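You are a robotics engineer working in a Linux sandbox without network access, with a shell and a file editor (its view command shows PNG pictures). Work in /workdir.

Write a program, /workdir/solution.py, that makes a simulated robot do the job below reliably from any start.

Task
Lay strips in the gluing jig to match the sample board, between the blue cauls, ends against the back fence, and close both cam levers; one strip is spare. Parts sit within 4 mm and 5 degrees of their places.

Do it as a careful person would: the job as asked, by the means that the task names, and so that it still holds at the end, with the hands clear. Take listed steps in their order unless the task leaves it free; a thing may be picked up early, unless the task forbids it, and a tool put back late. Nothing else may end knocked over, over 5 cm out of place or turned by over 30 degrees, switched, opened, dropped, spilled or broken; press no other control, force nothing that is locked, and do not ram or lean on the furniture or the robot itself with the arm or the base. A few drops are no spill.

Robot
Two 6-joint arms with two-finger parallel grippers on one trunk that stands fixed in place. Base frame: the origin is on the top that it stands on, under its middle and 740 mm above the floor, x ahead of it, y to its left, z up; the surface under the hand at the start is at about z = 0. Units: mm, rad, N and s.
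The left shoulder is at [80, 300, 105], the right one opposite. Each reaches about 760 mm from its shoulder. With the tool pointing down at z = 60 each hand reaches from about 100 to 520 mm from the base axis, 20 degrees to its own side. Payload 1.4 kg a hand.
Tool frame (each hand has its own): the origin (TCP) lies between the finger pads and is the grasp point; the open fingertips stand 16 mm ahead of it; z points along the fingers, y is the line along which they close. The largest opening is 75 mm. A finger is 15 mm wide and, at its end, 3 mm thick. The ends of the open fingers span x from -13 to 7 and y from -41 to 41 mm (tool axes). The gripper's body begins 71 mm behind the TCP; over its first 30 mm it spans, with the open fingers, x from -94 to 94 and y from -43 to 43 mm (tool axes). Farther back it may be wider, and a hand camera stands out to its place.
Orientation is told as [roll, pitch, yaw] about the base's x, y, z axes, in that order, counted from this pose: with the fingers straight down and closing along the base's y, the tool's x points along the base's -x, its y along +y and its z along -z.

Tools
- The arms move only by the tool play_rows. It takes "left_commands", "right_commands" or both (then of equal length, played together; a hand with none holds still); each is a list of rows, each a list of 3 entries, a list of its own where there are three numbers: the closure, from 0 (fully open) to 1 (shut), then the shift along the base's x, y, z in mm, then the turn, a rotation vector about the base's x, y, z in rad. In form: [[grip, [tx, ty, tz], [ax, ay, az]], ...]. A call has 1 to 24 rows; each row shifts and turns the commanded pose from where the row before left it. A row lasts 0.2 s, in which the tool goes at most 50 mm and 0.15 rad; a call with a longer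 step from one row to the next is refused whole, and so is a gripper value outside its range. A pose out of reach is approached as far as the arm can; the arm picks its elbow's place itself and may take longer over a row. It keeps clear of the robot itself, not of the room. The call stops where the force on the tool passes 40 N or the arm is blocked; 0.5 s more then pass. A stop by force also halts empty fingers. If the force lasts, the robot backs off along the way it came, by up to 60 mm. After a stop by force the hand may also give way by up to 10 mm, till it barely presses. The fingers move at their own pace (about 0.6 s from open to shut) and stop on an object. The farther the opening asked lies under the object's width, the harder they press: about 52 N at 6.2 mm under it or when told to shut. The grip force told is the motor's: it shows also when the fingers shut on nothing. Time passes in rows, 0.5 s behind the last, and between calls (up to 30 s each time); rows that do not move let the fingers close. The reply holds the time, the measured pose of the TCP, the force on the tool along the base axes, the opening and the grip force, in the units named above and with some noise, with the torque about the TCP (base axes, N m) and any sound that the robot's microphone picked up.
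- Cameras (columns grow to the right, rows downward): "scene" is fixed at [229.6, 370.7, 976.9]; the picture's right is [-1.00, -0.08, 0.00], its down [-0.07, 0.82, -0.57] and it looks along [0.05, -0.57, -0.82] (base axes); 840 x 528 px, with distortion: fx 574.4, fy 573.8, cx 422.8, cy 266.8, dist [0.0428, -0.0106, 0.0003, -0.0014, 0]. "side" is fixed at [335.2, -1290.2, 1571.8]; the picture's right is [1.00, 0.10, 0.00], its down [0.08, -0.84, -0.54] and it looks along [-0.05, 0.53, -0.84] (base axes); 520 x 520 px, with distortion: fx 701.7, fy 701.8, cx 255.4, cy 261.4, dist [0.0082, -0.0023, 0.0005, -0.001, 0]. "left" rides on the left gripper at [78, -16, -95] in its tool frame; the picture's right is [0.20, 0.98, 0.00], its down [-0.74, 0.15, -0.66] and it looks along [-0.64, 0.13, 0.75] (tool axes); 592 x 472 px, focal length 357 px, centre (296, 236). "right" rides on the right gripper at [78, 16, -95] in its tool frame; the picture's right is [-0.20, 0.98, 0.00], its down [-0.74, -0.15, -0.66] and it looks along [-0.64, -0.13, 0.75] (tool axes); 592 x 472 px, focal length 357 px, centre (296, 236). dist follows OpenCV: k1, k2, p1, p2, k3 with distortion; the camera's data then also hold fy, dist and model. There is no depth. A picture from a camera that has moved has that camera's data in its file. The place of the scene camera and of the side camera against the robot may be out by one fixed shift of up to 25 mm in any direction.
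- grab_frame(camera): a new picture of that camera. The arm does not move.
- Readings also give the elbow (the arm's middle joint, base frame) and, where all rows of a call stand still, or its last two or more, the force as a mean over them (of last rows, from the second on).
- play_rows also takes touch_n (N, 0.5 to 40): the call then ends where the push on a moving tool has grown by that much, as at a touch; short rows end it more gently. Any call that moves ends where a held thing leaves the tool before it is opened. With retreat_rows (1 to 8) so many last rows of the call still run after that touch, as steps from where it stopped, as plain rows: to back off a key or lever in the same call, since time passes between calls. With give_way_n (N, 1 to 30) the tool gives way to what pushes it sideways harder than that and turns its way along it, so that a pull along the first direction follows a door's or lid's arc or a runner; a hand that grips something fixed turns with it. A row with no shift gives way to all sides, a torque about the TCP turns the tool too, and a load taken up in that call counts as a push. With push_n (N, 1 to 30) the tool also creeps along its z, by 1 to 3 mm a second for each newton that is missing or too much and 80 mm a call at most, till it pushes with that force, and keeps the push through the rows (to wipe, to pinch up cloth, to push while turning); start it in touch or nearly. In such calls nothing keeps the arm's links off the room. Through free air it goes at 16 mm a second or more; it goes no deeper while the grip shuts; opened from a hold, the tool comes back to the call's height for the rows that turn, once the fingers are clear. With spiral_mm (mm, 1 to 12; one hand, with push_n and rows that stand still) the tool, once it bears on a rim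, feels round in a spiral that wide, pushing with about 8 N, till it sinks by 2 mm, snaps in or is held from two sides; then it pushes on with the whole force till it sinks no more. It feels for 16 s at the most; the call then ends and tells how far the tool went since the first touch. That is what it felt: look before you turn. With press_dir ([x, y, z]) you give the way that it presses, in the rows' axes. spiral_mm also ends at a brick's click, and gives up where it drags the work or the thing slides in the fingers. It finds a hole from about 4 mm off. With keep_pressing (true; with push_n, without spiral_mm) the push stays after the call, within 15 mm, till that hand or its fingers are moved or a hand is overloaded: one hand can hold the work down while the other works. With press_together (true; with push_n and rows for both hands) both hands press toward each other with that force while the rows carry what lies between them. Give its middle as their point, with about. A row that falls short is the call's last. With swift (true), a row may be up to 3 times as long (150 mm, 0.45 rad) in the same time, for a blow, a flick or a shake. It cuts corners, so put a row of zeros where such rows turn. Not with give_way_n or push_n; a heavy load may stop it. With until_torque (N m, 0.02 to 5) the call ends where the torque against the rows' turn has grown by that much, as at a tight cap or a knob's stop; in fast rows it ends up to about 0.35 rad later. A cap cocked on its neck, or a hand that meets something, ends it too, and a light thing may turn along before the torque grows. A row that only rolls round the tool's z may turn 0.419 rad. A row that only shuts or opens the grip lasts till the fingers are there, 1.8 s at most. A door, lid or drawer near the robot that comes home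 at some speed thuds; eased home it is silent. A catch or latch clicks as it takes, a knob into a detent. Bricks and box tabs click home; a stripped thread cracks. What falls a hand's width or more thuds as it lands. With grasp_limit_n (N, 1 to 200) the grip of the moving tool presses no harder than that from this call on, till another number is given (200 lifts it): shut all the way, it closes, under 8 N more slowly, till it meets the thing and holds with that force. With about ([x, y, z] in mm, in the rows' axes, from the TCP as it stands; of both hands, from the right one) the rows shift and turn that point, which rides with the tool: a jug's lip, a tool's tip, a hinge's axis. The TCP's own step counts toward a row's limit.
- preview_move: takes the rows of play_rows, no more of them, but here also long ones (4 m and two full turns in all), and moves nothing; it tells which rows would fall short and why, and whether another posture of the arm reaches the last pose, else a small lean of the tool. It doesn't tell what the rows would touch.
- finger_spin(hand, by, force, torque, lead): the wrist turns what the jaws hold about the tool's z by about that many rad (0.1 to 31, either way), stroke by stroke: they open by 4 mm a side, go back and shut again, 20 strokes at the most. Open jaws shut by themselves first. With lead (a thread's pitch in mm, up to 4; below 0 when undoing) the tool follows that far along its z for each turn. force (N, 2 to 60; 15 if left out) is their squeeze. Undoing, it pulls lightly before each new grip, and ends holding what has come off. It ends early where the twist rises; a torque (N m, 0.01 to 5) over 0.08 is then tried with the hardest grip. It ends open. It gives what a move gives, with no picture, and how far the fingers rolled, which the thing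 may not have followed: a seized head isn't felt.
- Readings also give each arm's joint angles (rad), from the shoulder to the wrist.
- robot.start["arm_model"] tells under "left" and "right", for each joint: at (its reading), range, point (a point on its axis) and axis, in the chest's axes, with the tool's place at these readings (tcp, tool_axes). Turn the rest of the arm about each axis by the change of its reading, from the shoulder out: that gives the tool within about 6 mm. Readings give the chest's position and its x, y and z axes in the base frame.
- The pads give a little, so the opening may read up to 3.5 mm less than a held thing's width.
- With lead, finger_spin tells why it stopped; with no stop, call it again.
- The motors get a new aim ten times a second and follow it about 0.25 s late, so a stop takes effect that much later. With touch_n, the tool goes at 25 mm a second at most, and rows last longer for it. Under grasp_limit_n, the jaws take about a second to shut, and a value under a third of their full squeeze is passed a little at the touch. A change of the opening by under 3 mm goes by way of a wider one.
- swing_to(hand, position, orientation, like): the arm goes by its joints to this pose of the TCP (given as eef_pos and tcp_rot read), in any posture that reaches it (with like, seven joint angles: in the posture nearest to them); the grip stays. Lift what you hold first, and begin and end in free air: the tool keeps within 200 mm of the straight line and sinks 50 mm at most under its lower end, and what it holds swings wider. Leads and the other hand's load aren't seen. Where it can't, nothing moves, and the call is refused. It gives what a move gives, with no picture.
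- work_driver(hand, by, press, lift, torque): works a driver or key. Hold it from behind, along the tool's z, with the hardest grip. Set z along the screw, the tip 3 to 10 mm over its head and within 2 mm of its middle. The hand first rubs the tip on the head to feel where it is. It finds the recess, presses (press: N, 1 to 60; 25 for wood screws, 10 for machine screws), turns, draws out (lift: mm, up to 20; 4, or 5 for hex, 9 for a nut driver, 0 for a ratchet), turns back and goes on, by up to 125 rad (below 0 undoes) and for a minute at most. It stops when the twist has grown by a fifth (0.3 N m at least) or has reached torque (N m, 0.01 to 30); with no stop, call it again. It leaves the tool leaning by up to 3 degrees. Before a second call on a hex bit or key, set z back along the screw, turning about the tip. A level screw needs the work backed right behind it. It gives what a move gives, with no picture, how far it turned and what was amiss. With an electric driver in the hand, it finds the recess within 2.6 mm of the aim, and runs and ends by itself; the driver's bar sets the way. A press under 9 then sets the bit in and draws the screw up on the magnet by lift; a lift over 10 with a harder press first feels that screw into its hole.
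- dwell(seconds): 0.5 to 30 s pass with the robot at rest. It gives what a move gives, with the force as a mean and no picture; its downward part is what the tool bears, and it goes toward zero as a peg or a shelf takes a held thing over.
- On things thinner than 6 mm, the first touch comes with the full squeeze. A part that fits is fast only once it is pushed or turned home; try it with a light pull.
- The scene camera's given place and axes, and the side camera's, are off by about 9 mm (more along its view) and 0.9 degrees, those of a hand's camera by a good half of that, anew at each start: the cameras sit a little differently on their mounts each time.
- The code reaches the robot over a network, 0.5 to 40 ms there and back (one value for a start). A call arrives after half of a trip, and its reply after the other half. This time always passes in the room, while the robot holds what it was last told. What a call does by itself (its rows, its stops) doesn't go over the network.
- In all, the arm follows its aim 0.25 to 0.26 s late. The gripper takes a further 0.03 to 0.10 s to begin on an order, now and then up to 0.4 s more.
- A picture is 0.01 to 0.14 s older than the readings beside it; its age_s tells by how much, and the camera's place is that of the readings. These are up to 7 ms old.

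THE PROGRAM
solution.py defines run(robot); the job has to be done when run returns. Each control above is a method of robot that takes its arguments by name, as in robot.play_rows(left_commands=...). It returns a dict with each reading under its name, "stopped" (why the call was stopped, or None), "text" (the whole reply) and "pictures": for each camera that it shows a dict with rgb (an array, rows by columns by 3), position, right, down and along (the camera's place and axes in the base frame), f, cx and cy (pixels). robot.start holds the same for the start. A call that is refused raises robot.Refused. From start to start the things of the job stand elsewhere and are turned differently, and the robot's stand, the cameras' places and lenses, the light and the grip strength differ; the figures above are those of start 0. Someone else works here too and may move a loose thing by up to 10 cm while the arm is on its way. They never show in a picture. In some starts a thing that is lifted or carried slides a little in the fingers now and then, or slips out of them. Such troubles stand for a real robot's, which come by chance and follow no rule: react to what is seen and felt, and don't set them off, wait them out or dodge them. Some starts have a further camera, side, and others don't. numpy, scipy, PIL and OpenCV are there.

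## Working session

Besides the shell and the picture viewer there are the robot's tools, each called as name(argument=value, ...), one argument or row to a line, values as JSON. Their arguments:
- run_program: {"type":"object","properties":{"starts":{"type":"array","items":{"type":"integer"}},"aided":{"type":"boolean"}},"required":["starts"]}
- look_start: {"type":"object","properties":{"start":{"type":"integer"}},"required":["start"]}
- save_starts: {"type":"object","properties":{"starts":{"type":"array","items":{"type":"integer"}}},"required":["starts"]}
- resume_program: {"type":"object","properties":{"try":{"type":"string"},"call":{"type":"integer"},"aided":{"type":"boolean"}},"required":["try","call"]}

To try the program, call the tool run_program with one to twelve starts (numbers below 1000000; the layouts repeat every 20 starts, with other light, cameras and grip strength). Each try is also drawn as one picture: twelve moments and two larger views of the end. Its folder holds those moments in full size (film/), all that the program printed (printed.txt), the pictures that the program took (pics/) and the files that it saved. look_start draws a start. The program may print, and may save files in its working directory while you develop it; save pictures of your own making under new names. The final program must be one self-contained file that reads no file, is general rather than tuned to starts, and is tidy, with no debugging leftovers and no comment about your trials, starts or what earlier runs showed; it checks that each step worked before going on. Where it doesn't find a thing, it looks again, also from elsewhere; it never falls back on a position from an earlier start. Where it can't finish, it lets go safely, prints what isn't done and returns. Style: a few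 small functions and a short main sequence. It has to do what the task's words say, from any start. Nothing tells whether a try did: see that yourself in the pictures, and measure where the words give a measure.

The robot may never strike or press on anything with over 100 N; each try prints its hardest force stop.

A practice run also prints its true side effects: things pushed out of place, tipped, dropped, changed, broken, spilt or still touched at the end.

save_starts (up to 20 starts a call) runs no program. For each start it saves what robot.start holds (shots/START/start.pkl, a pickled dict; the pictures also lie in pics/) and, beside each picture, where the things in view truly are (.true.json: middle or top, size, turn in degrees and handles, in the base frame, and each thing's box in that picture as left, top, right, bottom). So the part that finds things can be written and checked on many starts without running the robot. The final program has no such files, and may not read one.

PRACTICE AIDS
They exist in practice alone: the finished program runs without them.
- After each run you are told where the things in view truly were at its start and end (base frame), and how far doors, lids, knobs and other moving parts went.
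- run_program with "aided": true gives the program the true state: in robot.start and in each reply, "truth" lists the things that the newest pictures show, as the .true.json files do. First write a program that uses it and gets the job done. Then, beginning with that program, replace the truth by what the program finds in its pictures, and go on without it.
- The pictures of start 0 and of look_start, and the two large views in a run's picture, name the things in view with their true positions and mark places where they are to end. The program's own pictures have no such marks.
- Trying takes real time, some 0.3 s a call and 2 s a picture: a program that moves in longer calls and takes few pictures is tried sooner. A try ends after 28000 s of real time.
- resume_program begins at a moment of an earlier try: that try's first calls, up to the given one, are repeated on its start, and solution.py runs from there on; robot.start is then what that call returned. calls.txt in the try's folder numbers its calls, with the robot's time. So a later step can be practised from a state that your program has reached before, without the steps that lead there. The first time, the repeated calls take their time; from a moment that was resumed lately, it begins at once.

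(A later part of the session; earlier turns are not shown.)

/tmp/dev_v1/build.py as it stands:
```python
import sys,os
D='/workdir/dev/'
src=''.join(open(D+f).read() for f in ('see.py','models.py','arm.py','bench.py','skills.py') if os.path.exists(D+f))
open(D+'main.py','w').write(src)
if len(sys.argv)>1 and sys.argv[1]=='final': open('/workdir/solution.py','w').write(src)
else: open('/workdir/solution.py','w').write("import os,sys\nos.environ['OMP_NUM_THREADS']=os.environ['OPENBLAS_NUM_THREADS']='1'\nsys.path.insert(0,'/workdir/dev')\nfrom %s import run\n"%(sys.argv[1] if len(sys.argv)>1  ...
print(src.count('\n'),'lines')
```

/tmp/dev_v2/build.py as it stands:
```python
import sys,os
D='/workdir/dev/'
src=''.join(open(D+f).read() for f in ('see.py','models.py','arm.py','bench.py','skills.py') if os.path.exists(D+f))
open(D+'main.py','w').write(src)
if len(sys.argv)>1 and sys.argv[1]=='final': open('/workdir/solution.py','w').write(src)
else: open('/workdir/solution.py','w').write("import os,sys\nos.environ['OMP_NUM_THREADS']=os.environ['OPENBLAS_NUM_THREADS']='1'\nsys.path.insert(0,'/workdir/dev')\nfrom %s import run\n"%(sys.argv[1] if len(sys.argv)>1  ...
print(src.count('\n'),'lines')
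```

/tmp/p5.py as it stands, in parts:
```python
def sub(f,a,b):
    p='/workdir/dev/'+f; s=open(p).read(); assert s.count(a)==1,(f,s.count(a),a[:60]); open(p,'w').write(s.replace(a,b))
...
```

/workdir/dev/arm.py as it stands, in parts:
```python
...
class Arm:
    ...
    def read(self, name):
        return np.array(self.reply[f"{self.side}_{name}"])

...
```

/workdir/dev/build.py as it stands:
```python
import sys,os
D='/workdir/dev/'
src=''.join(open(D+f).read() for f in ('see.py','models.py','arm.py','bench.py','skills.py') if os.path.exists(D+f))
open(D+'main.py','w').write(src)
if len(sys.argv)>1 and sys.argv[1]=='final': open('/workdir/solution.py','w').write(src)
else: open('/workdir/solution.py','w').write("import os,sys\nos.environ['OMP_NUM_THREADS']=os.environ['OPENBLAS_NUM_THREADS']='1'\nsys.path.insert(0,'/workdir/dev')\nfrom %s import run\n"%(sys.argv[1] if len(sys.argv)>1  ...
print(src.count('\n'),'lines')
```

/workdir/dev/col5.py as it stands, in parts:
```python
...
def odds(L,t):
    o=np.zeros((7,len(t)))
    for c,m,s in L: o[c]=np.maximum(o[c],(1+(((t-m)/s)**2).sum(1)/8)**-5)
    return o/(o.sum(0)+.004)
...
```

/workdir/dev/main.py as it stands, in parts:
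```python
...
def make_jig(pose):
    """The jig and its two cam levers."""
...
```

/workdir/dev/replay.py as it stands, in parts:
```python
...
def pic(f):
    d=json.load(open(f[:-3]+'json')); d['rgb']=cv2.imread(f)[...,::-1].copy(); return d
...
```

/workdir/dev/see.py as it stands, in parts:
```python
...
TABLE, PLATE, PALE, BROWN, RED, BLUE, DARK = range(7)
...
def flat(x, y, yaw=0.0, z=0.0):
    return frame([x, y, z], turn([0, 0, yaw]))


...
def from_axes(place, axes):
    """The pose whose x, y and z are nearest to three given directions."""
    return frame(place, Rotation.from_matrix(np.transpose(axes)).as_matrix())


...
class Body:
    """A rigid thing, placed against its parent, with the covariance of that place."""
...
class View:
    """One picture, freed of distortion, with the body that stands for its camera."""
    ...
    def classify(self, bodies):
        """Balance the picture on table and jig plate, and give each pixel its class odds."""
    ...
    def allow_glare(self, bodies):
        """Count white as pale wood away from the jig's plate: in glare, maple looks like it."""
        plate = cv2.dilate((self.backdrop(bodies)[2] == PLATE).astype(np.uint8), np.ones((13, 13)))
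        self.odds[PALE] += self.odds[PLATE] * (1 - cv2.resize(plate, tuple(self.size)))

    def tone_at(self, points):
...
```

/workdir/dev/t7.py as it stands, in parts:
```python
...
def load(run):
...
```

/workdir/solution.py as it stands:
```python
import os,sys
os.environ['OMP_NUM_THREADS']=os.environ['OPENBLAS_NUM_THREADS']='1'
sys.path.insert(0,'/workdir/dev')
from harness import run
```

View /workdir/view/a.png

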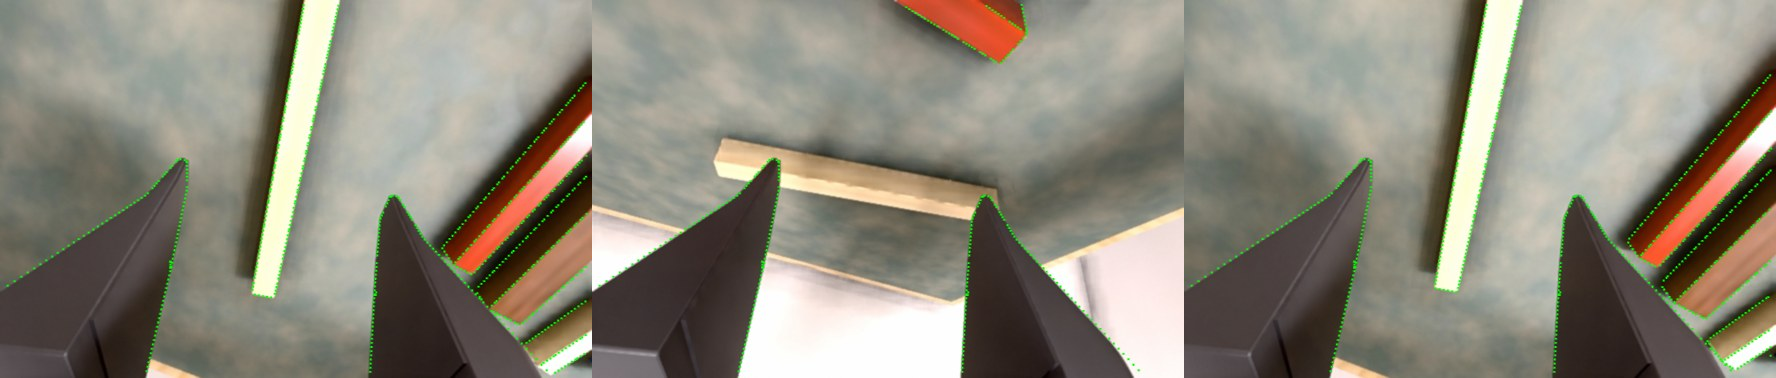

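```bash
cd /workdir/dev; cat > t36.py <<'EOF'
from replay import *
D='/workdir/runs/040_start102/'; L=pickle.load(open(D+'log.pkl','rb'))
F=sorted([f for f in glob.glob(D+'pics/*.png') if not os.path.basename(f).startswith('000')],key=lambda f:int(os.path.basename(f).split('_')[0]))
f=F[sum(n=='grab_frame' for n,_,_ in L[:133])-1]; p=pic(f); p['rgb']=p['rgb'][:390]
v=View(p,Body('c',[],from_axes(p['position'],[p[k] for k in('right','down','along')]))); B=make_jig(flat(288,-266)); v.classify(B); v.allow_glare(B)
np.set_printoptions(precision=2)
for x,y in ((318,20),(300,110),(283,200),(268,280)): print(v.rgb[y,x].round(),v.tone[y,x],v.odds[:,y,x])
EOF
python3 t36.py
cat > /tmp/wf6.py <<'EOF'
exec(open('/tmp/p5.py').read())
sub('see.py','''        self.odds[PALE] += self.odds[PLATE] * (1 - cv2.resize(plate, tuple(self.size)))
''','''        away = cv2.resize(plate, tuple(self.size)) == 0
        self.odds[PALE] += self.odds[PLATE] * away
        burnt_out = away & (self.rgb[..., :2].min(2) > 247)
        self.odds[PALE, burnt_out], self.odds[TABLE, burnt_out] = 1, 0
''')
EOF
python3 /tmp/wf6.py; python3 build.py harness; python3 t36.py
python3 - <<'EOF'
import glob,cv2,numpy as np
F=glob.glob('/workdir/runs/0[34]*/pics/*.png')+glob.glob('/workdir/shots/*/pics/*.png'); R=[]
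for f in F:
    if '_start136' in f and int(f.split('/')[-1].split('_')[0])>90: continue
    im=cv2.imread(f); m=(im[...,1:].min(2)>247); R.append(((m&(im[...,0]<240)).mean(),m.mean(),f))
R.sort(reverse=True); print(len(R)); seen={}; ims=[]
for a,b,f in R:
    k=f.split('/')[3]; seen[k]=seen.get(k,0)+1
    if seen[k]>2: continue
    im=cv2.imread(f); im[im[...,1:].min(2)>247]=(255,0,255); ims.append(cv2.resize(im,(370,290)))
    if len(ims)==12: break
cv2.imwrite('/workdir/view/a.png',np.vstack([np.hstack(ims[k:k+4]) for k in (0,4,8)]))
EOF
```

```text
[255. 255. 217.] [-0.    0.09  0.4 ] [0.7  0.04 0.13 0.05 0.02 0.01 0.06]
[255. 255. 220.] [-0.    0.07  0.4 ] [0.73 0.05 0.12 0.04 0.02 0.01 0.05]
[255. 254. 211.] [0.   0.11 0.39] [0.59 0.04 0.17 0.07 0.03 0.01 0.07]
[255. 255. 224.] [-0.    0.05  0.41] [0.76 0.06 0.11 0.04 0.02 0.01 0.04]
1815 lines
[255. 255. 217.] [-0.    0.09  0.4 ] [0.   0.04 1.   0.05 0.02 0.01 0.06]
[255. 255. 220.] [-0.    0.07  0.4 ] [0.   0.05 1.   0.04 0.02 0.01 0.05]
[255. 254. 211.] [0.   0.11 0.39] [0.   0.04 1.   0.07 0.03 0.01 0.07]
[255. 255. 224.] [-0.    0.05  0.41] [0.   0.06 1.   0.04 0.02 0.01 0.04]
1090
```

View /workdir/view/a.png

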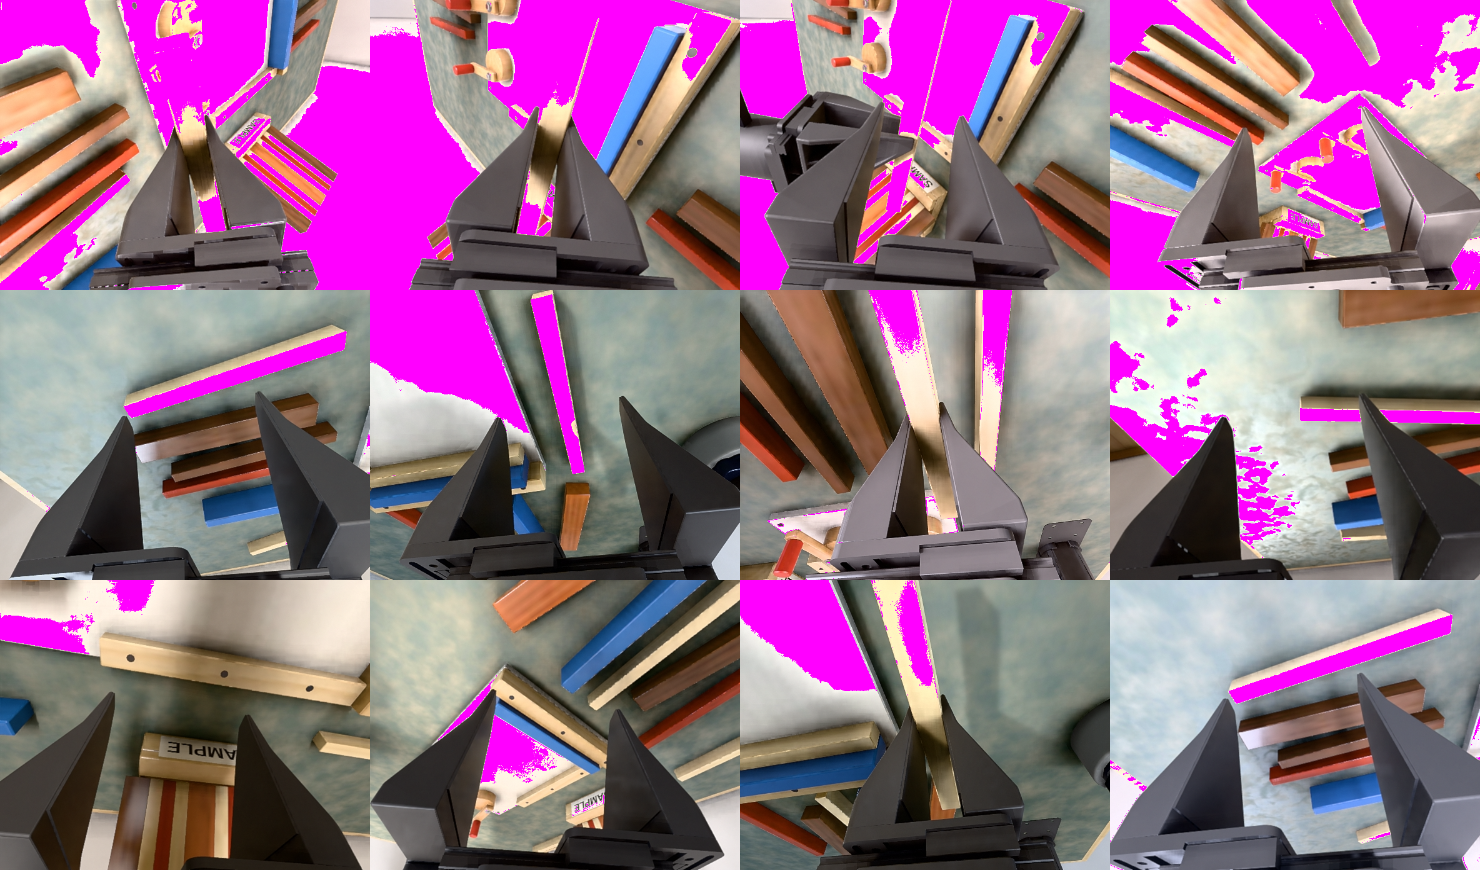

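```bash
cd /workdir/dev; cat > /tmp/wf7.py <<'EOF'
exec(open('/tmp/p5.py').read())
sub('see.py','''        self.odds[PALE] += self.odds[PLATE] * away
        burnt_out = away & (self.rgb[..., :2].min(2) > 247)
        self.odds[PALE, burnt_out], self.odds[TABLE, burnt_out] = 1, 0
''','''        doubtful = self.odds[TABLE] / 2 * (away & (self.rgb[..., :2].min(2) > 247))  # burnt out: table or maple
        self.odds[PALE] += self.odds[PLATE] * away + doubtful
        self.odds[TABLE] -= doubtful
''')
EOF
python3 /tmp/wf7.py; python3 build.py final; python3 t36.py; awk 'length>120 {print FILENAME":"FNR": "length}' main.py; diff solution_v7.py main.py | grep -c '^>' ; cd /workdir; python3 -B -c "import solution; print(solution.run)"; grep -n "open(\|pickle\|truth\|imwrite\|/workdir" solution.py; cp solution.py dev/solution_v8.py; sed -n '/^def look_around/,/^# ----/p;/^def fetch/,/^# ----/p' solution.py
```

```text
1815 lines
[255. 255. 217.] [-0.    0.09  0.4 ] [0.35 0.04 0.48 0.05 0.02 0.01 0.06]
[255. 255. 220.] [-0.    0.07  0.4 ] [0.37 0.05 0.48 0.04 0.02 0.01 0.05]
[255. 254. 211.] [0.   0.11 0.39] [0.3  0.04 0.47 0.07 0.03 0.01 0.07]
[255. 255. 224.] [-0.    0.05  0.41] [0.38 0.06 0.49 0.04 0.02 0.01 0.04]
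96
<function run at 0x7f48af850ea0>
def look_around(bench, slot):
    """Look for the part that a slot needs, step by step from more places."""
    yield
    views = []
    for view in surveys(bench):
        yield views.append(view)
    for part in [part for part in bench.parts if part.colour == slot.colour and not part.measured]:
        view = look_over(bench, arm_for(bench, part.pose), part.pose, at=part.unsettle(2.5))
        yield identify(view, bench.bodies() + [view.fingers], part)
    for view in views:
        for _, pose in guess_places(view, bench.bodies(), [slot.name], [0])[:3]:
            yield look_over(bench, arm_for(bench, pose), pose @ flat(0, 0, 90 * DEG), search=True)
    yield hunt(bench, slot)
    bench.searches += 1
    if bench.searches > 3:
        raise Unfinished(f"no {slot.name} was found")
    for arm, out, bearing in product(bench.arms, (220, 450), range(-70, 81, 30)):
        pose = flat(*arm.base[:2], bearing * DEG) @ flat(out, 0)
        if arm is arm_for(bench, pose) and norm(pose[:3, 3] - carry(bench.jig.pose, JIG_MIDDLE)) < 520:
            yield look_over(bench, arm, pose @ flat(0, 0, 90 * DEG * (out < 300)), search=True)


# ---------------------------------------------------------------- taking parts up and putting them down
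def fetch(bench, slot, laid):
    """Take up a part of the kind that a slot needs, or move one to where it can be taken."""
    for _ in look_around(bench, slot):
        parts = candidates(bench, slot, laid)
        if parts:
            cost, arm, part, goal = plan_fetch(bench, slot, parts)
            part.seated = False
            if (cost == np.inf or bench.misses > 2) and work_free(bench, part):
                return
            if cost == np.inf:
                raise Unfinished(f"the {part.name} can't be got at")
            return pick(bench, arm, part, goal)
    bench.not_found = []


# ---------------------------------------------------------------- filling the jig
```

run_program(
  starts=[336,317,318,319,310,313],
)

```text
start 336: the program ran to its end; ended at 729 s after 455 calls; force stops 0; side effects: none; picture: runs/041_start336/film.png
truly, at the start (base frame, mm): blue caul middle [215.0, 602.0, 20.0], turned 2.0 degrees; wide walnut strip middle [272.0, -114.0, 11.0], turned -4.0 degrees; narrow maple strip middle [321.0, 585.0, 11.0], turned -9.0 degrees; narrow padauk strip middle [385.0, -81.0, 11.0], turned -1.0 degrees; narrow maple strip middle [625.0, 508.0, 11.0], turned 26.0 degrees; wide cherry strip middle [150.0, 528.0, 11.0], turned 6.0 degrees; narrow maple strip middle [186.0, -66.0, 11.0], turned -8.0 degrees; narrow padauk strip middle [435.0, 566.0, 11.0], turned 4.0 degrees; narrow maple strip middle [424.0, -111.0, 11.0], turned 3.0 degrees; wide walnut strip middle [381.0, 590.0, 11.0], turned 3.0 degrees; blue caul middle [554.0, -104.0, 20.0], turned 169.0 degrees; narrow walnut strip middle [335.0, -75.0, 11.0], turned 1.0 degrees; far cam lever middle [389.0, 120.0, 31.0], turned to 0.0 degrees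 (shut 0.0, open 100.0); near cam lever middle [279.0, 120.0, 31.0], turned to 0.0 degrees (shut 0.0, open 100.0)
truly, at the end (base frame, mm): blue caul middle [340.0, 400.0, 32.0], turned -90.0 degrees; wide walnut strip middle [340.0, 215.0, 23.0], turned 90.0 degrees; narrow maple strip middle [340.0, 352.0, 23.0], turned -90.0 degrees; narrow padauk strip middle [340.0, 254.0, 23.0], turned 90.0 degrees; narrow maple strip middle [340.0, 238.0, 23.0], turned -90.0 degrees; wide cherry strip middle [340.0, 295.0, 23.0], turned -90.0 degrees; narrow maple strip middle [340.0, 320.0, 23.0], turned 90.0 degrees; narrow padauk strip middle [340.0, 336.0, 23.0], turned -90.0 degrees; narrow maple strip middle [340.0, 270.0, 23.0], turned 90.0 degrees; wide walnut strip middle [340.0, 375.0, 23.0], turned -90.0 degrees; blue caul middle [340.0, 190.0, 32.0], turned 90.0 degrees; near cam lever middle [275.0, 146.0, 31.0], turned to 100.0 degrees (shut 0.0, open 100.0); far cam lever middle [385.0, 146.0, 31.0], turned to 100.0 degrees (shut 0.0, open 100.0); narrow walnut strip middle [335.0, -75.0, 11.0], turned 1.0 degrees; striped sample board middle [653.0, 295.0, 125.0], turned -90.0 degrees
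truly, parts that move: far cam lever turns from 0 (shut) to 100 (open) degrees: 0 at the start, 0 to 100 on the way, 100 at the end; near cam lever turns from 0 (shut) to 100 (open) degrees: 0 at the start, 0 to 100 on the way, 100 at the end
done

start 317: the program ran to its end; ended at 812 s after 505 calls; force stops 0; side effects: none; picture: runs/041_start317/film.png
truly, at the start (base frame, mm): blue caul middle [281.0, 618.0, 20.0], turned -10.0 degrees; wide walnut strip middle [272.0, -115.0, 11.0], turned 2.0 degrees; narrow maple strip middle [344.0, 595.0, 11.0], turned 0.0 degrees; narrow padauk strip middle [393.0, -94.0, 11.0], turned -1.0 degrees; narrow maple strip middle [596.0, 518.0, 11.0], turned -23.0 degrees; wide cherry strip middle [154.0, 556.0, 11.0], turned 134.0 degrees; narrow maple strip middle [151.0, 98.0, 11.0], turned -140.0 degrees; narrow padauk strip middle [461.0, 595.0, 11.0], turned -2.0 degrees; narrow maple strip middle [561.0, -49.0, 11.0], turned -18.0 degrees; wide walnut strip middle [401.0, 582.0, 11.0], turned 1.0 degrees; blue caul middle [450.0, -54.0, 20.0], turned -3.0 degrees; narrow walnut strip middle [335.0, -75.0, 11.0], turned 1.0 degrees; far cam lever middle [389.0, 120.0, 31.0], turned to 0.0 degrees (shut 0.0, open 100.0); near cam lever middle [279.0, 120.0, 31.0], turned to 0.0 degrees (shut 0.0, open 100.0)
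truly, at the end (base frame, mm): blue caul middle [340.0, 400.0, 32.0], turned -90.0 degrees; wide walnut strip middle [340.0, 215.0, 23.0], turned 90.0 degrees; narrow maple strip middle [340.0, 352.0, 23.0], turned -90.0 degrees; narrow padauk strip middle [340.0, 254.0, 23.0], turned 90.0 degrees; narrow maple strip middle [340.0, 270.0, 23.0], turned -90.0 degrees; wide cherry strip middle [340.0, 295.0, 23.0], turned 90.0 degrees; narrow maple strip middle [339.0, 320.0, 23.0], turned -90.0 degrees; narrow padauk strip middle [340.0, 336.0, 23.0], turned -90.0 degrees; narrow maple strip middle [340.0, 238.0, 23.0], turned -90.0 degrees; wide walnut strip middle [340.0, 375.0, 23.0], turned -90.0 degrees; blue caul middle [340.0, 190.0, 32.0], turned 90.0 degrees; near cam lever middle [275.0, 146.0, 31.0], turned to 100.0 degrees (shut 0.0, open 100.0); far cam lever middle [385.0, 146.0, 31.0], turned to 100.0 degrees (shut 0.0, open 100.0); narrow walnut strip middle [335.0, -75.0, 11.0], turned 1.0 degrees
truly, parts that move: far cam lever turns from 0 (shut) to 100 (open) degrees: 0 at the start, 0 to 100 on the way, 100 at the end; near cam lever turns from 0 (shut) to 100 (open) degrees: 0 at the start, 0 to 100 on the way, 100 at the end
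setback: the left arm: stopped in row 7 (left hand): the held thing left the tool; the commanded pose is now the measured one
setback: the left arm: stopped in row 15 (left hand): the held thing left the tool; the commanded pose is now the measured one
setback: the maple isn't where it was
done

start 318: the program ran to its end; ended at 761 s after 478 calls; force stops 0; side effects: none; picture: runs/041_start318/film.png
truly, at the start (base frame, mm): blue caul middle [242.0, 590.0, 20.0], turned 0.0 degrees; wide walnut strip middle [289.0, -52.0, 11.0], turned -3.0 degrees; narrow maple strip middle [451.0, 559.0, 11.0], turned 3.0 degrees; narrow padauk strip middle [436.0, -75.0, 11.0], turned -14.0 degrees; narrow maple strip middle [523.0, 585.0, 11.0], turned 2.0 degrees; wide cherry strip middle [130.0, 569.0, 11.0], turned -24.0 degrees; narrow maple strip middle [161.0, -41.0, 11.0], turned 131.0 degrees; narrow padauk strip middle [567.0, 549.0, 11.0], turned 5.0 degrees; narrow maple strip middle [500.0, -107.0, 11.0], turned -2.0 degrees; wide walnut strip middle [383.0, 609.0, 11.0], turned -176.0 degrees; blue caul middle [565.0, 46.0, 20.0], turned 5.0 degrees; narrow walnut strip middle [335.0, -75.0, 11.0], turned 1.0 degrees; far cam lever middle [389.0, 120.0, 31.0], turned to 0.0 degrees (shut 0.0, open 100.0); near cam lever middle [279.0, 120.0, 31.0], turned to 0.0 degrees (shut 0.0, open 100.0)
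truly, at the end (base frame, mm): blue caul middle [340.0, 400.0, 32.0], turned -90.0 degrees; wide walnut strip middle [339.0, 215.0, 23.0], turned 90.0 degrees; narrow maple strip middle [339.0, 352.0, 23.0], turned -90.0 degrees; narrow padauk strip middle [339.0, 336.0, 23.0], turned -90.0 degrees; narrow maple strip middle [340.0, 270.0, 23.0], turned -90.0 degrees; wide cherry strip middle [340.0, 295.0, 23.0], turned -90.0 degrees; narrow maple strip middle [340.0, 320.0, 23.0], turned -90.0 degrees; narrow padauk strip middle [340.0, 254.0, 23.0], turned -90.0 degrees; narrow maple strip middle [340.0, 238.0, 23.0], turned 90.0 degrees; wide walnut strip middle [340.0, 375.0, 23.0], turned 90.0 degrees; blue caul middle [340.0, 190.0, 32.0], turned -90.0 degrees; near cam lever middle [275.0, 146.0, 31.0], turned to 100.0 degrees (shut 0.0, open 100.0); far cam lever middle [385.0, 146.0, 31.0], turned to 100.0 degrees (shut 0.0, open 100.0); narrow walnut strip middle [335.0, -75.0, 11.0], turned 1.0 degrees; striped sample board middle [653.0, 295.0, 125.0], turned -90.0 degrees
truly, parts that move: far cam lever turns from 0 (shut) to 100 (open) degrees: 0 at the start, 0 to 100 on the way, 100 at the end; near cam lever turns from 0 (shut) to 100 (open) degrees: 0 at the start, 0 to 100 on the way, 100 at the end
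done

start 319: the program ran to its end; ended at 757 s after 486 calls; force stops 0; side effects: none; picture: runs/041_start319/film.png
truly, at the start (base frame, mm): blue caul middle [295.0, 607.0, 20.0], turned -2.0 degrees; wide walnut strip middle [280.0, -75.0, 11.0], turned -2.0 degrees; narrow maple strip middle [339.0, 579.0, 11.0], turned 4.0 degrees; narrow padauk strip middle [379.0, -107.0, 11.0], turned 1.0 degrees; narrow maple strip middle [622.0, 541.0, 11.0], turned 7.0 degrees; wide cherry strip middle [162.0, 564.0, 11.0], turned -25.0 degrees; narrow maple strip middle [176.0, -44.0, 11.0], turned -4.0 degrees; narrow padauk strip middle [456.0, 671.0, 11.0], turned 1.0 degrees; narrow maple strip middle [601.0, 20.0, 11.0], turned 31.0 degrees; wide walnut strip middle [397.0, 600.0, 11.0], turned -7.0 degrees; blue caul middle [457.0, -149.0, 20.0], turned 179.0 degrees; narrow walnut strip middle [335.0, -75.0, 11.0], turned 1.0 degrees; far cam lever middle [389.0, 120.0, 31.0], turned to 0.0 degrees (shut 0.0, open 100.0); near cam lever middle [279.0, 120.0, 31.0], turned to 0.0 degrees (shut 0.0, open 100.0)
truly, at the end (base frame, mm): blue caul middle [340.0, 400.0, 32.0], turned -90.0 degrees; wide walnut strip middle [339.0, 215.0, 23.0], turned 90.0 degrees; narrow maple strip middle [339.0, 352.0, 23.0], turned -90.0 degrees; narrow padauk strip middle [340.0, 254.0, 23.0], turned 90.0 degrees; narrow maple strip middle [340.0, 238.0, 23.0], turned -90.0 degrees; wide cherry strip middle [340.0, 295.0, 23.0], turned -90.0 degrees; narrow maple strip middle [340.0, 320.0, 23.0], turned 90.0 degrees; narrow padauk strip middle [340.0, 336.0, 23.0], turned -90.0 degrees; narrow maple strip middle [340.0, 270.0, 23.0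], turned 90.0 degrees; wide walnut strip middle [340.0, 375.0, 23.0], turned -90.0 degrees; blue caul middle [340.0, 190.0, 32.0], turned -90.0 degrees; near cam lever middle [275.0, 146.0, 31.0], turned to 100.0 degrees (shut 0.0, open 100.0); far cam lever middle [385.0, 146.0, 31.0], turned to 100.0 degrees (shut 0.0, open 100.0); narrow walnut strip middle [335.0, -75.0, 11.0], turned 1.0 degrees; striped sample board middle [653.0, 295.0, 125.0], turned -90.0 degrees
truly, parts that move: far cam lever turns from 0 (shut) to 100 (open) degrees: 0 at the start, 0 to 100 on the way, 100 at the end; near cam lever turns from 0 (shut) to 100 (open) degrees: 0 at the start, 0 to 100 on the way, 100 at the end
done

start 310: the program ran to its end; ended at 800 s after 508 calls; force stops 0; side effects: none; picture: runs/041_start310/film.png
truly, at the start (base frame, mm): blue caul middle [261.0, 91.0, 20.0], turned 21.0 degrees; wide walnut strip middle [279.0, -567.0, 11.0], turned -6.0 degrees; narrow maple strip middle [335.0, 75.0, 11.0], turned 1.0 degrees; narrow padauk strip middle [380.0, -702.0, 11.0], turned 6.0 degrees; narrow maple strip middle [604.0, 97.0, 11.0], turned 23.0 degrees; wide cherry strip middle [142.0, -23.0, 11.0], turned -21.0 degrees; narrow maple strip middle [132.0, -564.0, 11.0], turned -8.0 degrees; narrow padauk strip middle [443.0, 67.0, 11.0], turned 2.0 degrees; narrow maple strip middle [618.0, -522.0, 11.0], turned 28.0 degrees; wide walnut strip middle [387.0, 93.0, 11.0], turned -5.0 degrees; blue caul middle [447.0, -561.0, 20.0], turned -8.0 degrees; far cam lever middle [389.0, -380.0, 31.0], turned to 0.0 degrees (shut 0.0, open 100.0); near cam lever middle [279.0, -380.0, 31.0], turned to 0.0 degrees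 (shut 0.0, open 100.0); striped sample board middle [653.0, -205.0, 125.0], turned -90.0 degrees; narrow walnut strip middle [335.0, -575.0, 11.0], turned 1.0 degrees
truly, at the end (base frame, mm): blue caul middle [340.0, -100.0, 32.0], turned -90.0 degrees; wide walnut strip middle [340.0, -125.0, 23.0], turned 90.0 degrees; narrow maple strip middle [340.0, -148.0, 23.0], turned -90.0 degrees; narrow padauk strip middle [340.0, -246.0, 23.0], turned 90.0 degrees; narrow maple strip middle [340.0, -262.0, 23.0], turned -90.0 degrees; wide cherry strip middle [339.0, -205.0, 23.0], turned -90.0 degrees; narrow maple strip middle [340.0, -180.0, 23.0], turned 90.0 degrees; narrow padauk strip middle [340.0, -164.0, 23.0], turned -90.0 degrees; narrow maple strip middle [340.0, -230.0, 23.0], turned 90.0 degrees; wide walnut strip middle [340.0, -285.0, 23.0], turned -90.0 degrees; blue caul middle [340.0, -310.0, 32.0], turned -90.0 degrees; near cam lever middle [275.0, -354.0, 31.0], turned to 100.0 degrees (shut 0.0, open 100.0); far cam lever middle [385.0, -354.0, 31.0], turned to 100.0 degrees (shut 0.0, open 100.0); narrow walnut strip middle [335.0, -575.0, 11.0], turned 1.0 degrees
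truly, parts that move: far cam lever turns from 0 (shut) to 100 (open) degrees: 0 at the start, 0 to 100 on the way, 100 at the end; near cam lever turns from 0 (shut) to 100 (open) degrees: 0 at the start, 0 to 100 on the way, 100 at the end
setback: the wide walnut has slipped
setback: the right arm: stopped in row 4 (right hand): the held thing left the tool; the commanded pose is now the measured one
done

start 313: the program ran to its end; ended at 735 s after 467 calls; force stops 0; side effects: none; picture: runs/041_start313/film.png
truly, at the start (base frame, mm): blue caul middle [277.0, 112.0, 20.0], turned 2.0 degrees; wide walnut strip middle [279.0, -585.0, 11.0], turned -5.0 degrees; narrow maple strip middle [346.0, 91.0, 11.0], turned -1.0 degrees; narrow padauk strip middle [373.0, -579.0, 11.0], turned -2.0 degrees; narrow maple strip middle [589.0, 29.0, 11.0], turned -19.0 degrees; wide cherry strip middle [189.0, -7.0, 11.0], turned -25.0 degrees; narrow maple strip middle [122.0, -571.0, 11.0], turned 5.0 degrees; narrow padauk strip middle [448.0, 53.0, 11.0], turned 1.0 degrees; narrow maple strip middle [538.0, -523.0, 11.0], turned -34.0 degrees; wide walnut strip middle [401.0, 63.0, 11.0], turned -2.0 degrees; blue caul middle [438.0, -596.0, 20.0], turned 4.0 degrees; narrow walnut strip middle [335.0, -575.0, 11.0], turned 1.0 degrees; near cam lever middle [279.0, -380.0, 31.0], turned to 0.0 degrees (shut 0.0, open 100.0); far cam lever middle [389.0, -380.0, 31.0], turned to 0.0 degrees (shut 0.0, open 100.0)
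truly, at the end (base frame, mm): blue caul middle [340.0, -100.0, 32.0], turned -90.0 degrees; wide walnut strip middle [340.0, -125.0, 23.0], turned 90.0 degrees; narrow maple strip middle [340.0, -180.0, 23.0], turned -90.0 degrees; narrow padauk strip middle [340.0, -164.0, 23.0], turned 90.0 degrees; narrow maple strip middle [340.0, -262.0, 23.0], turned -90.0 degrees; wide cherry strip middle [340.0, -205.0, 23.0], turned -90.0 degrees; narrow maple strip middle [340.0, -148.0, 23.0], turned 90.0 degrees; narrow padauk strip middle [340.0, -246.0, 23.0], turned -90.0 degrees; narrow maple strip middle [340.0, -230.0, 23.0], turned -90.0 degrees; wide walnut strip middle [340.0, -285.0, 23.0], turned -90.0 degrees; blue caul middle [340.0, -310.0, 32.0], turned 90.0 degrees; near cam lever middle [275.0, -354.0, 31.0], turned to 100.0 degrees (shut 0.0, open 100.0); far cam lever middle [385.0, -354.0, 31.0], turned to 100.0 degrees (shut 0.0, open 100.0); narrow walnut strip middle [335.0, -575.0, 11.0], turned 1.0 degrees
truly, parts that move: near cam lever turns from 0 (shut) to 100 (open) degrees: 0 at the start, 0 to 100 on the way, 100 at the end; far cam lever turns from 0 (shut) to 100 (open) degrees: 0 at the start, 0 to 100 on the way, 100 at the end
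done
```

```bash
cd /workdir; cmp solution.py dev/solution_v8.py && echo same; wc -l solution.py; ls runs | tail -8
```

```text
same
1815 solution.py
040_start117
040_start136
041_start310
041_start313
041_start317
041_start318
041_start319
041_start336
```

run_program(
  starts=[312,315,320,328,334],
)

```text
start 312: the program ran to its end; ended at 729 s after 485 calls; force stops 0; side effects: none; picture: runs/042_start312/film.png
truly, at the start (base frame, mm): blue caul middle [274.0, 74.0, 20.0], turned -3.0 degrees; wide walnut strip middle [286.0, -600.0, 11.0], turned -3.0 degrees; narrow maple strip middle [322.0, 66.0, 11.0], turned 5.0 degrees; narrow padauk strip middle [369.0, -599.0, 11.0], turned 0.0 degrees; narrow maple strip middle [442.0, 65.0, 11.0], turned -3.0 degrees; wide cherry strip middle [154.0, 47.0, 11.0], turned -22.0 degrees; narrow maple strip middle [220.0, -583.0, 11.0], turned 2.0 degrees; narrow padauk strip middle [566.0, 51.0, 11.0], turned 170.0 degrees; narrow maple strip middle [602.0, -511.0, 11.0], turned 19.0 degrees; wide walnut strip middle [384.0, 83.0, 11.0], turned 2.0 degrees; blue caul middle [439.0, -558.0, 20.0], turned -1.0 degrees; narrow walnut strip middle [335.0, -575.0, 11.0], turned 1.0 degrees; near cam lever middle [279.0, -380.0, 31.0], turned to 0.0 degrees (shut 0.0, open 100.0); far cam lever middle [389.0, -380.0, 31.0], turned to 0.0 degrees (shut 0.0, open 100.0)
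truly, at the end (base frame, mm): blue caul middle [340.0, -100.0, 32.0], turned -90.0 degrees; wide walnut strip middle [339.0, -125.0, 23.0], turned 90.0 degrees; narrow maple strip middle [340.0, -148.0, 23.0], turned -90.0 degrees; narrow padauk strip middle [340.0, -164.0, 23.0], turned 90.0 degrees; narrow maple strip middle [339.0, -230.0, 23.0], turned -90.0 degrees; wide cherry strip middle [340.0, -205.0, 23.0], turned -90.0 degrees; narrow maple strip middle [340.0, -180.0, 23.0], turned 90.0 degrees; narrow padauk strip middle [340.0, -246.0, 23.0], turned 90.0 degrees; narrow maple strip middle [339.0, -262.0, 23.0], turned 90.0 degrees; wide walnut strip middle [340.0, -285.0, 23.0], turned -90.0 degrees; blue caul middle [340.0, -310.0, 32.0], turned 90.0 degrees; near cam lever middle [275.0, -354.0, 31.0], turned to 100.0 degrees (shut 0.0, open 100.0); far cam lever middle [385.0, -354.0, 31.0], turned to 100.0 degrees (shut 0.0, open 100.0); narrow walnut strip middle [335.0, -575.0, 11.0], turned 1.0 degrees
truly, parts that move: near cam lever turns from 0 (shut) to 100 (open) degrees: 0 at the start, 0 to 100 on the way, 100 at the end; far cam lever turns from 0 (shut) to 100 (open) degrees: 0 at the start, 0 to 100 on the way, 100 at the end
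done

start 315: the program ran to its end; ended at 757 s after 468 calls; force stops 0; side effects: none; picture: runs/042_start315/film.png
truly, at the start (base frame, mm): blue caul middle [242.0, 117.0, 20.0], turned -3.0 degrees; wide walnut strip middle [237.0, -566.0, 11.0], turned 4.0 degrees; narrow maple strip middle [310.0, 79.0, 11.0], turned 0.0 degrees; narrow padauk strip middle [338.0, -591.0, 11.0], turned 7.0 degrees; narrow maple strip middle [460.0, 45.0, 11.0], turned 175.0 degrees; wide cherry strip middle [138.0, 57.0, 11.0], turned 5.0 degrees; narrow maple strip middle [165.0, -583.0, 11.0], turned -11.0 degrees; narrow padauk strip middle [395.0, 75.0, 11.0], turned 2.0 degrees; narrow maple strip middle [486.0, -505.0, 11.0], turned 156.0 degrees; wide walnut strip middle [352.0, 119.0, 11.0], turned -1.0 degrees; blue caul middle [395.0, -575.0, 20.0], turned 2.0 degrees; far cam lever middle [339.0, -380.0, 31.0], turned to 0.0 degrees (shut 0.0, open 100.0); near cam lever middle [229.0, -380.0, 31.0], turned to 0.0 degrees (shut 0.0, open 100.0); striped sample board middle [603.0, -205.0, 125.0], turned -90.0 degrees; narrow walnut strip middle [285.0, -575.0, 11.0], turned 1.0 degrees
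truly, at the end (base frame, mm): blue caul middle [290.0, -100.0, 32.0], turned -90.0 degrees; wide walnut strip middle [290.0, -125.0, 23.0], turned 90.0 degrees; narrow maple strip middle [289.0, -230.0, 23.0], turned -90.0 degrees; narrow padauk strip middle [290.0, -164.0, 23.0], turned 90.0 degrees; narrow maple strip middle [290.0, -262.0, 23.0], turned 90.0 degrees; wide cherry strip middle [290.0, -205.0, 23.0], turned -90.0 degrees; narrow maple strip middle [290.0, -180.0, 23.0], turned 90.0 degrees; narrow padauk strip middle [289.0, -246.0, 23.0], turned -90.0 degrees; narrow maple strip middle [290.0, -148.0, 23.0], turned 90.0 degrees; wide walnut strip middle [290.0, -285.0, 23.0], turned -90.0 degrees; blue caul middle [290.0, -310.0, 32.0], turned 90.0 degrees; near cam lever middle [225.0, -354.0, 31.0], turned to 100.0 degrees (shut 0.0, open 100.0); far cam lever middle [335.0, -354.0, 31.0], turned to 100.0 degrees (shut 0.0, open 100.0); narrow walnut strip middle [285.0, -575.0, 11.0], turned 1.0 degrees; striped sample board middle [603.0, -205.0, 125.0], turned -90.0 degrees
truly, parts that move: far cam lever turns from 0 (shut) to 100 (open) degrees: 0 at the start, 0 to 100 on the way, 100 at the end; near cam lever turns from 0 (shut) to 100 (open) degrees: 0 at the start, 0 to 100 on the way, 100 at the end
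setback: the right arm: stopped in row 9 (right hand): the held thing left the tool; the commanded pose is now the measured one
done

start 320: the program ran to its end; ended at 714 s after 444 calls; force stops 0; side effects: none; picture: runs/042_start320/film.png
truly, at the start (base frame, mm): blue caul middle [277.0, 19.0, 20.0], turned -5.0 degrees; wide walnut strip middle [279.0, -656.0, 11.0], turned 2.0 degrees; narrow maple strip middle [341.0, 13.0, 11.0], turned 2.0 degrees; narrow padauk strip middle [381.0, -635.0, 11.0], turned 179.0 degrees; narrow maple strip middle [584.0, -38.0, 11.0], turned -8.0 degrees; wide cherry strip middle [150.0, -34.0, 11.0], turned -16.0 degrees; narrow maple strip middle [117.0, -522.0, 11.0], turned 35.0 degrees; narrow padauk strip middle [450.0, 7.0, 11.0], turned 7.0 degrees; narrow maple strip middle [603.0, -562.0, 11.0], turned -3.0 degrees; wide walnut strip middle [392.0, 36.0, 11.0], turned 4.0 degrees; blue caul middle [427.0, -627.0, 20.0], turned 1.0 degrees; narrow walnut strip middle [335.0, -625.0, 11.0], turned 1.0 degrees; near cam lever middle [279.0, -430.0, 31.0], turned to 0.0 degrees (shut 0.0, open 100.0); far cam lever middle [389.0, -430.0, 31.0], turned to 0.0 degrees (shut 0.0, open 100.0)
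truly, at the end (base frame, mm): blue caul middle [340.0, -150.0, 32.0], turned -90.0 degrees; wide walnut strip middle [340.0, -175.0, 23.0], turned 90.0 degrees; narrow maple strip middle [340.0, -198.0, 23.0], turned -90.0 degrees; narrow padauk strip middle [339.0, -214.0, 23.0], turned -90.0 degrees; narrow maple strip middle [340.0, -280.0, 23.0], turned 90.0 degrees; wide cherry strip middle [340.0, -255.0, 23.0], turned -90.0 degrees; narrow maple strip middle [340.0, -230.0, 23.0], turned 90.0 degrees; narrow padauk strip middle [340.0, -296.0, 23.0], turned -90.0 degrees; narrow maple strip middle [340.0, -312.0, 23.0], turned -90.0 degrees; wide walnut strip middle [340.0, -335.0, 23.0], turned -90.0 degrees; blue caul middle [340.0, -360.0, 32.0], turned 90.0 degrees; near cam lever middle [275.0, -404.0, 31.0], turned to 100.0 degrees (shut 0.0, open 100.0); far cam lever middle [385.0, -404.0, 31.0], turned to 100.0 degrees (shut 0.0, open 100.0); narrow walnut strip middle [335.0, -625.0, 11.0], turned 1.0 degrees
truly, parts that move: near cam lever turns from 0 (shut) to 100 (open) degrees: 0 at the start, 0 to 100 on the way, 100 at the end; far cam lever turns from 0 (shut) to 100 (open) degrees: 0 at the start, 0 to 100 on the way, 100 at the end
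done

start 328: the program ran to its end; ended at 799 s after 657 calls; force stops 0; side effects: none; picture: runs/042_start328/film.png
truly, at the start (base frame, mm): blue caul middle [186.0, 75.0, 20.0], turned -7.0 degrees; wide walnut strip middle [175.0, -652.0, 11.0], turned -3.0 degrees; narrow maple strip middle [248.0, 19.0, 11.0], turned -1.0 degrees; narrow padauk strip middle [304.0, -586.0, 11.0], turned 2.0 degrees; narrow maple strip middle [467.0, 11.0, 11.0], turned -3.0 degrees; wide cherry strip middle [110.0, 43.0, 11.0], turned 5.0 degrees; narrow maple strip middle [40.0, -544.0, 11.0], turned -10.0 degrees; narrow padauk strip middle [348.0, 30.0, 11.0], turned 2.0 degrees; narrow maple strip middle [444.0, -592.0, 11.0], turned 12.0 degrees; wide walnut strip middle [295.0, 14.0, 11.0], turned -4.0 degrees; blue caul middle [350.0, -616.0, 20.0], turned 1.0 degrees; striped sample board middle [553.0, -255.0, 125.0], turned -90.0 degrees; far cam lever middle [289.0, -430.0, 31.0], turned to 0.0 degrees (shut 0.0, open 100.0); near cam lever middle [179.0, -430.0, 31.0], turned to 0.0 degrees (shut 0.0, open 100.0); narrow walnut strip middle [235.0, -625.0, 11.0], turned 1.0 degrees
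truly, at the end (base frame, mm): blue caul middle [239.0, -150.0, 32.0], turned -90.0 degrees; wide walnut strip middle [175.0, -652.0, 11.0], turned -3.0 degrees; narrow maple strip middle [240.0, -198.0, 23.0], turned -90.0 degrees; narrow padauk strip middle [304.0, -586.0, 11.0], turned 2.0 degrees; narrow maple strip middle [467.0, 11.0, 11.0], turned -3.0 degrees; wide cherry strip middle [240.0, -255.0, 23.0], turned -90.0 degrees; narrow maple strip middle [240.0, -230.0, 23.0], turned 90.0 degrees; narrow padauk strip middle [240.0, -214.0, 23.0], turned -90.0 degrees; narrow maple strip middle [188.0, -46.0, 11.0], turned -105.0 degrees; wide walnut strip middle [240.0, -175.0, 23.0], turned -90.0 degrees; blue caul middle [350.0, -616.0, 20.0], turned 1.0 degrees; near cam lever middle [179.0, -430.0, 31.0], turned to 0.0 degrees (shut 0.0, open 100.0); far cam lever middle [289.0, -430.0, 31.0], turned to 0.0 degrees (shut 0.0, open 100.0); narrow walnut strip middle [235.0, -625.0, 11.0], turned 1.0 degrees; striped sample board middle [553.0, -255.0, 125.0], turned -90.0 degrees
truly, parts that move: far cam lever turns from 0 (shut) to 100 (open) degrees: 0 at the start, 0 to 0 on the way, 0 at the end; near cam lever turns from 0 (shut) to 100 (open) degrees: 0 at the start, 0 to 0 on the way, 0 at the end
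he right arm's reach
setback: a pose is out of the right arm's reach
setback: a pose is out of the right arm's reach
setback: a pose is out of the right arm's reach
setback: a pose is out of the right arm's reach
setback: a pose is out of the right arm's reach
setback: a pose is out of the right arm's reach
setback: a pose is out of the right arm's reach
setback: a pose is out of the right arm's reach
setback: a pose is out of the right arm's reach
setback: a pose is out of the right arm's reach
setback: a pose is out of the right arm's reach
setback: a pose is out of the right arm's reach
setback: a pose is out of the right arm's reach
setback: a pose is out of the right arm's reach
setback: a pose is out of the right arm's reach
setback: a pose is out of the right arm's reach
setback: a pose is out of the right arm's reach
setback: a pose is out of the right arm's reach
setback: a pose is out of the right arm's reach
setback: a pose is out of the right arm's reach
setback: a pose is out of the right arm's reach
setback: a pose is out of the right arm's reach
setback: a pose is out of the right arm's reach
setback: a pose is out of the right arm's reach
setback: a pose is out of the right arm's reach
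setback: a pose is out of the right arm's reach
setback: a pose is out of the right arm's reach
setback: a pose is out of the right arm's reach
setback: a pose is out of the right arm's reach
setback: a pose is out of the right arm's reach
setback: a pose is out of the right arm's reach
setback: a pose is out of the right arm's reach
setback: a pose is out of the right arm's reach
setback: a pose is out of the right arm's reach
setback: a pose is out of the right arm's reach
setback: a pose is out of the right arm's reach
setback: a pose is out of the right arm's reach
setback: a pose is out of the right arm's reach
setback: a pose is out of the right arm's reach
setback: a pose is out of the right arm's reach
setback: a pose is out of the right arm's reach
setback: a pose is out of the right arm's reach
setback: a pose is out of the right arm's reach
setback: a pose is out of the right arm's reach
setback: a pose is out of the right arm's reach
setback: a pose is out of the right arm's reach
setback: a pose is out of the right arm's reach
setback: a pose is out of the right arm's reach
setback: a pose is out of the right arm's reach
setback: a pose is out of the right arm's reach
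setback: a pose is out of the right arm's reach
not done: the jig isn't filled

start 334: the program ran to its end; ended at 692 s after 433 calls; force stops 0; side effects: none; picture: runs/042_start334/film.png
truly, at the start (base frame, mm): blue caul middle [239.0, 625.0, 20.0], turned 3.0 degrees; wide walnut strip middle [237.0, -50.0, 11.0], turned 2.0 degrees; narrow maple strip middle [285.0, 625.0, 11.0], turned 1.0 degrees; narrow padauk strip middle [361.0, -39.0, 11.0], turned -6.0 degrees; narrow maple strip middle [479.0, 573.0, 11.0], turned 179.0 degrees; wide cherry strip middle [65.0, 490.0, 11.0], turned -37.0 degrees; narrow maple strip middle [113.0, -24.0, 11.0], turned -3.0 degrees; narrow padauk strip middle [393.0, 603.0, 11.0], turned -1.0 degrees; narrow maple strip middle [407.0, -18.0, 11.0], turned -1.0 degrees; wide walnut strip middle [339.0, 615.0, 11.0], turned 4.0 degrees; blue caul middle [501.0, 38.0, 20.0], turned 4.0 degrees; far cam lever middle [339.0, 170.0, 31.0], turned to 0.0 degrees (shut 0.0, open 100.0); striped sample board middle [603.0, 345.0, 125.0], turned -90.0 degrees; near cam lever middle [229.0, 170.0, 31.0], turned to 0.0 degrees (shut 0.0, open 100.0); narrow walnut strip middle [285.0, -25.0, 11.0], turned 1.0 degrees
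truly, at the end (base frame, mm): blue caul middle [290.0, 450.0, 32.0], turned -90.0 degrees; wide walnut strip middle [290.0, 265.0, 23.0], turned 90.0 degrees; narrow maple strip middle [290.0, 402.0, 23.0], turned -90.0 degrees; narrow padauk strip middle [290.0, 304.0, 23.0], turned 90.0 degrees; narrow maple strip middle [290.0, 370.0, 23.0], turned 90.0 degrees; wide cherry strip middle [290.0, 345.0, 23.0], turned -90.0 degrees; narrow maple strip middle [290.0, 288.0, 23.0], turned 90.0 degrees; narrow padauk strip middle [290.0, 386.0, 23.0], turned -90.0 degrees; narrow maple strip middle [290.0, 320.0, 23.0], turned 90.0 degrees; wide walnut strip middle [288.0, 425.0, 23.0], turned -90.0 degrees; blue caul middle [290.0, 240.0, 32.0], turned 90.0 degrees; near cam lever middle [225.0, 196.0, 31.0], turned to 100.0 degrees (shut 0.0, open 100.0); far cam lever middle [335.0, 196.0, 31.0], turned to 100.0 degrees (shut 0.0, open 100.0); striped sample board middle [603.0, 345.0, 125.0], turned -90.0 degrees; narrow walnut strip middle [285.0, -25.0, 11.0], turned 1.0 degrees
truly, parts that move: far cam lever turns from 0 (shut) to 100 (open) degrees: 0 at the start, 0 to 100 on the way, 100 at the end; near cam lever turns from 0 (shut) to 100 (open) degrees: 0 at the start, 0 to 100 on the way, 100 at the end
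done
```

```bash
cd /workdir; uniq -c runs/042_start328/printed.txt | head -40; ls runs/042_start328; ls runs/042_start328/pics | wc -l; sed -n 1,5p runs/042_start328/calls.txt | cut -c1-300
```

```text
      1 setback: the right arm: stopped in row 9 (right hand): the held thing left the tool; the commanded pose is now the measured one
    109 setback: a pose is out of the right arm's reach
      1 not done: the jig isn't filled
calls.txt
film
film.png
pics
printed.txt
solution.py
154
1 0.8 s swing_to
2 1.5 s swing_to
3 1.5 s grab_frame
4 4.6 s play_rows
5 7.1 s play_rows
```

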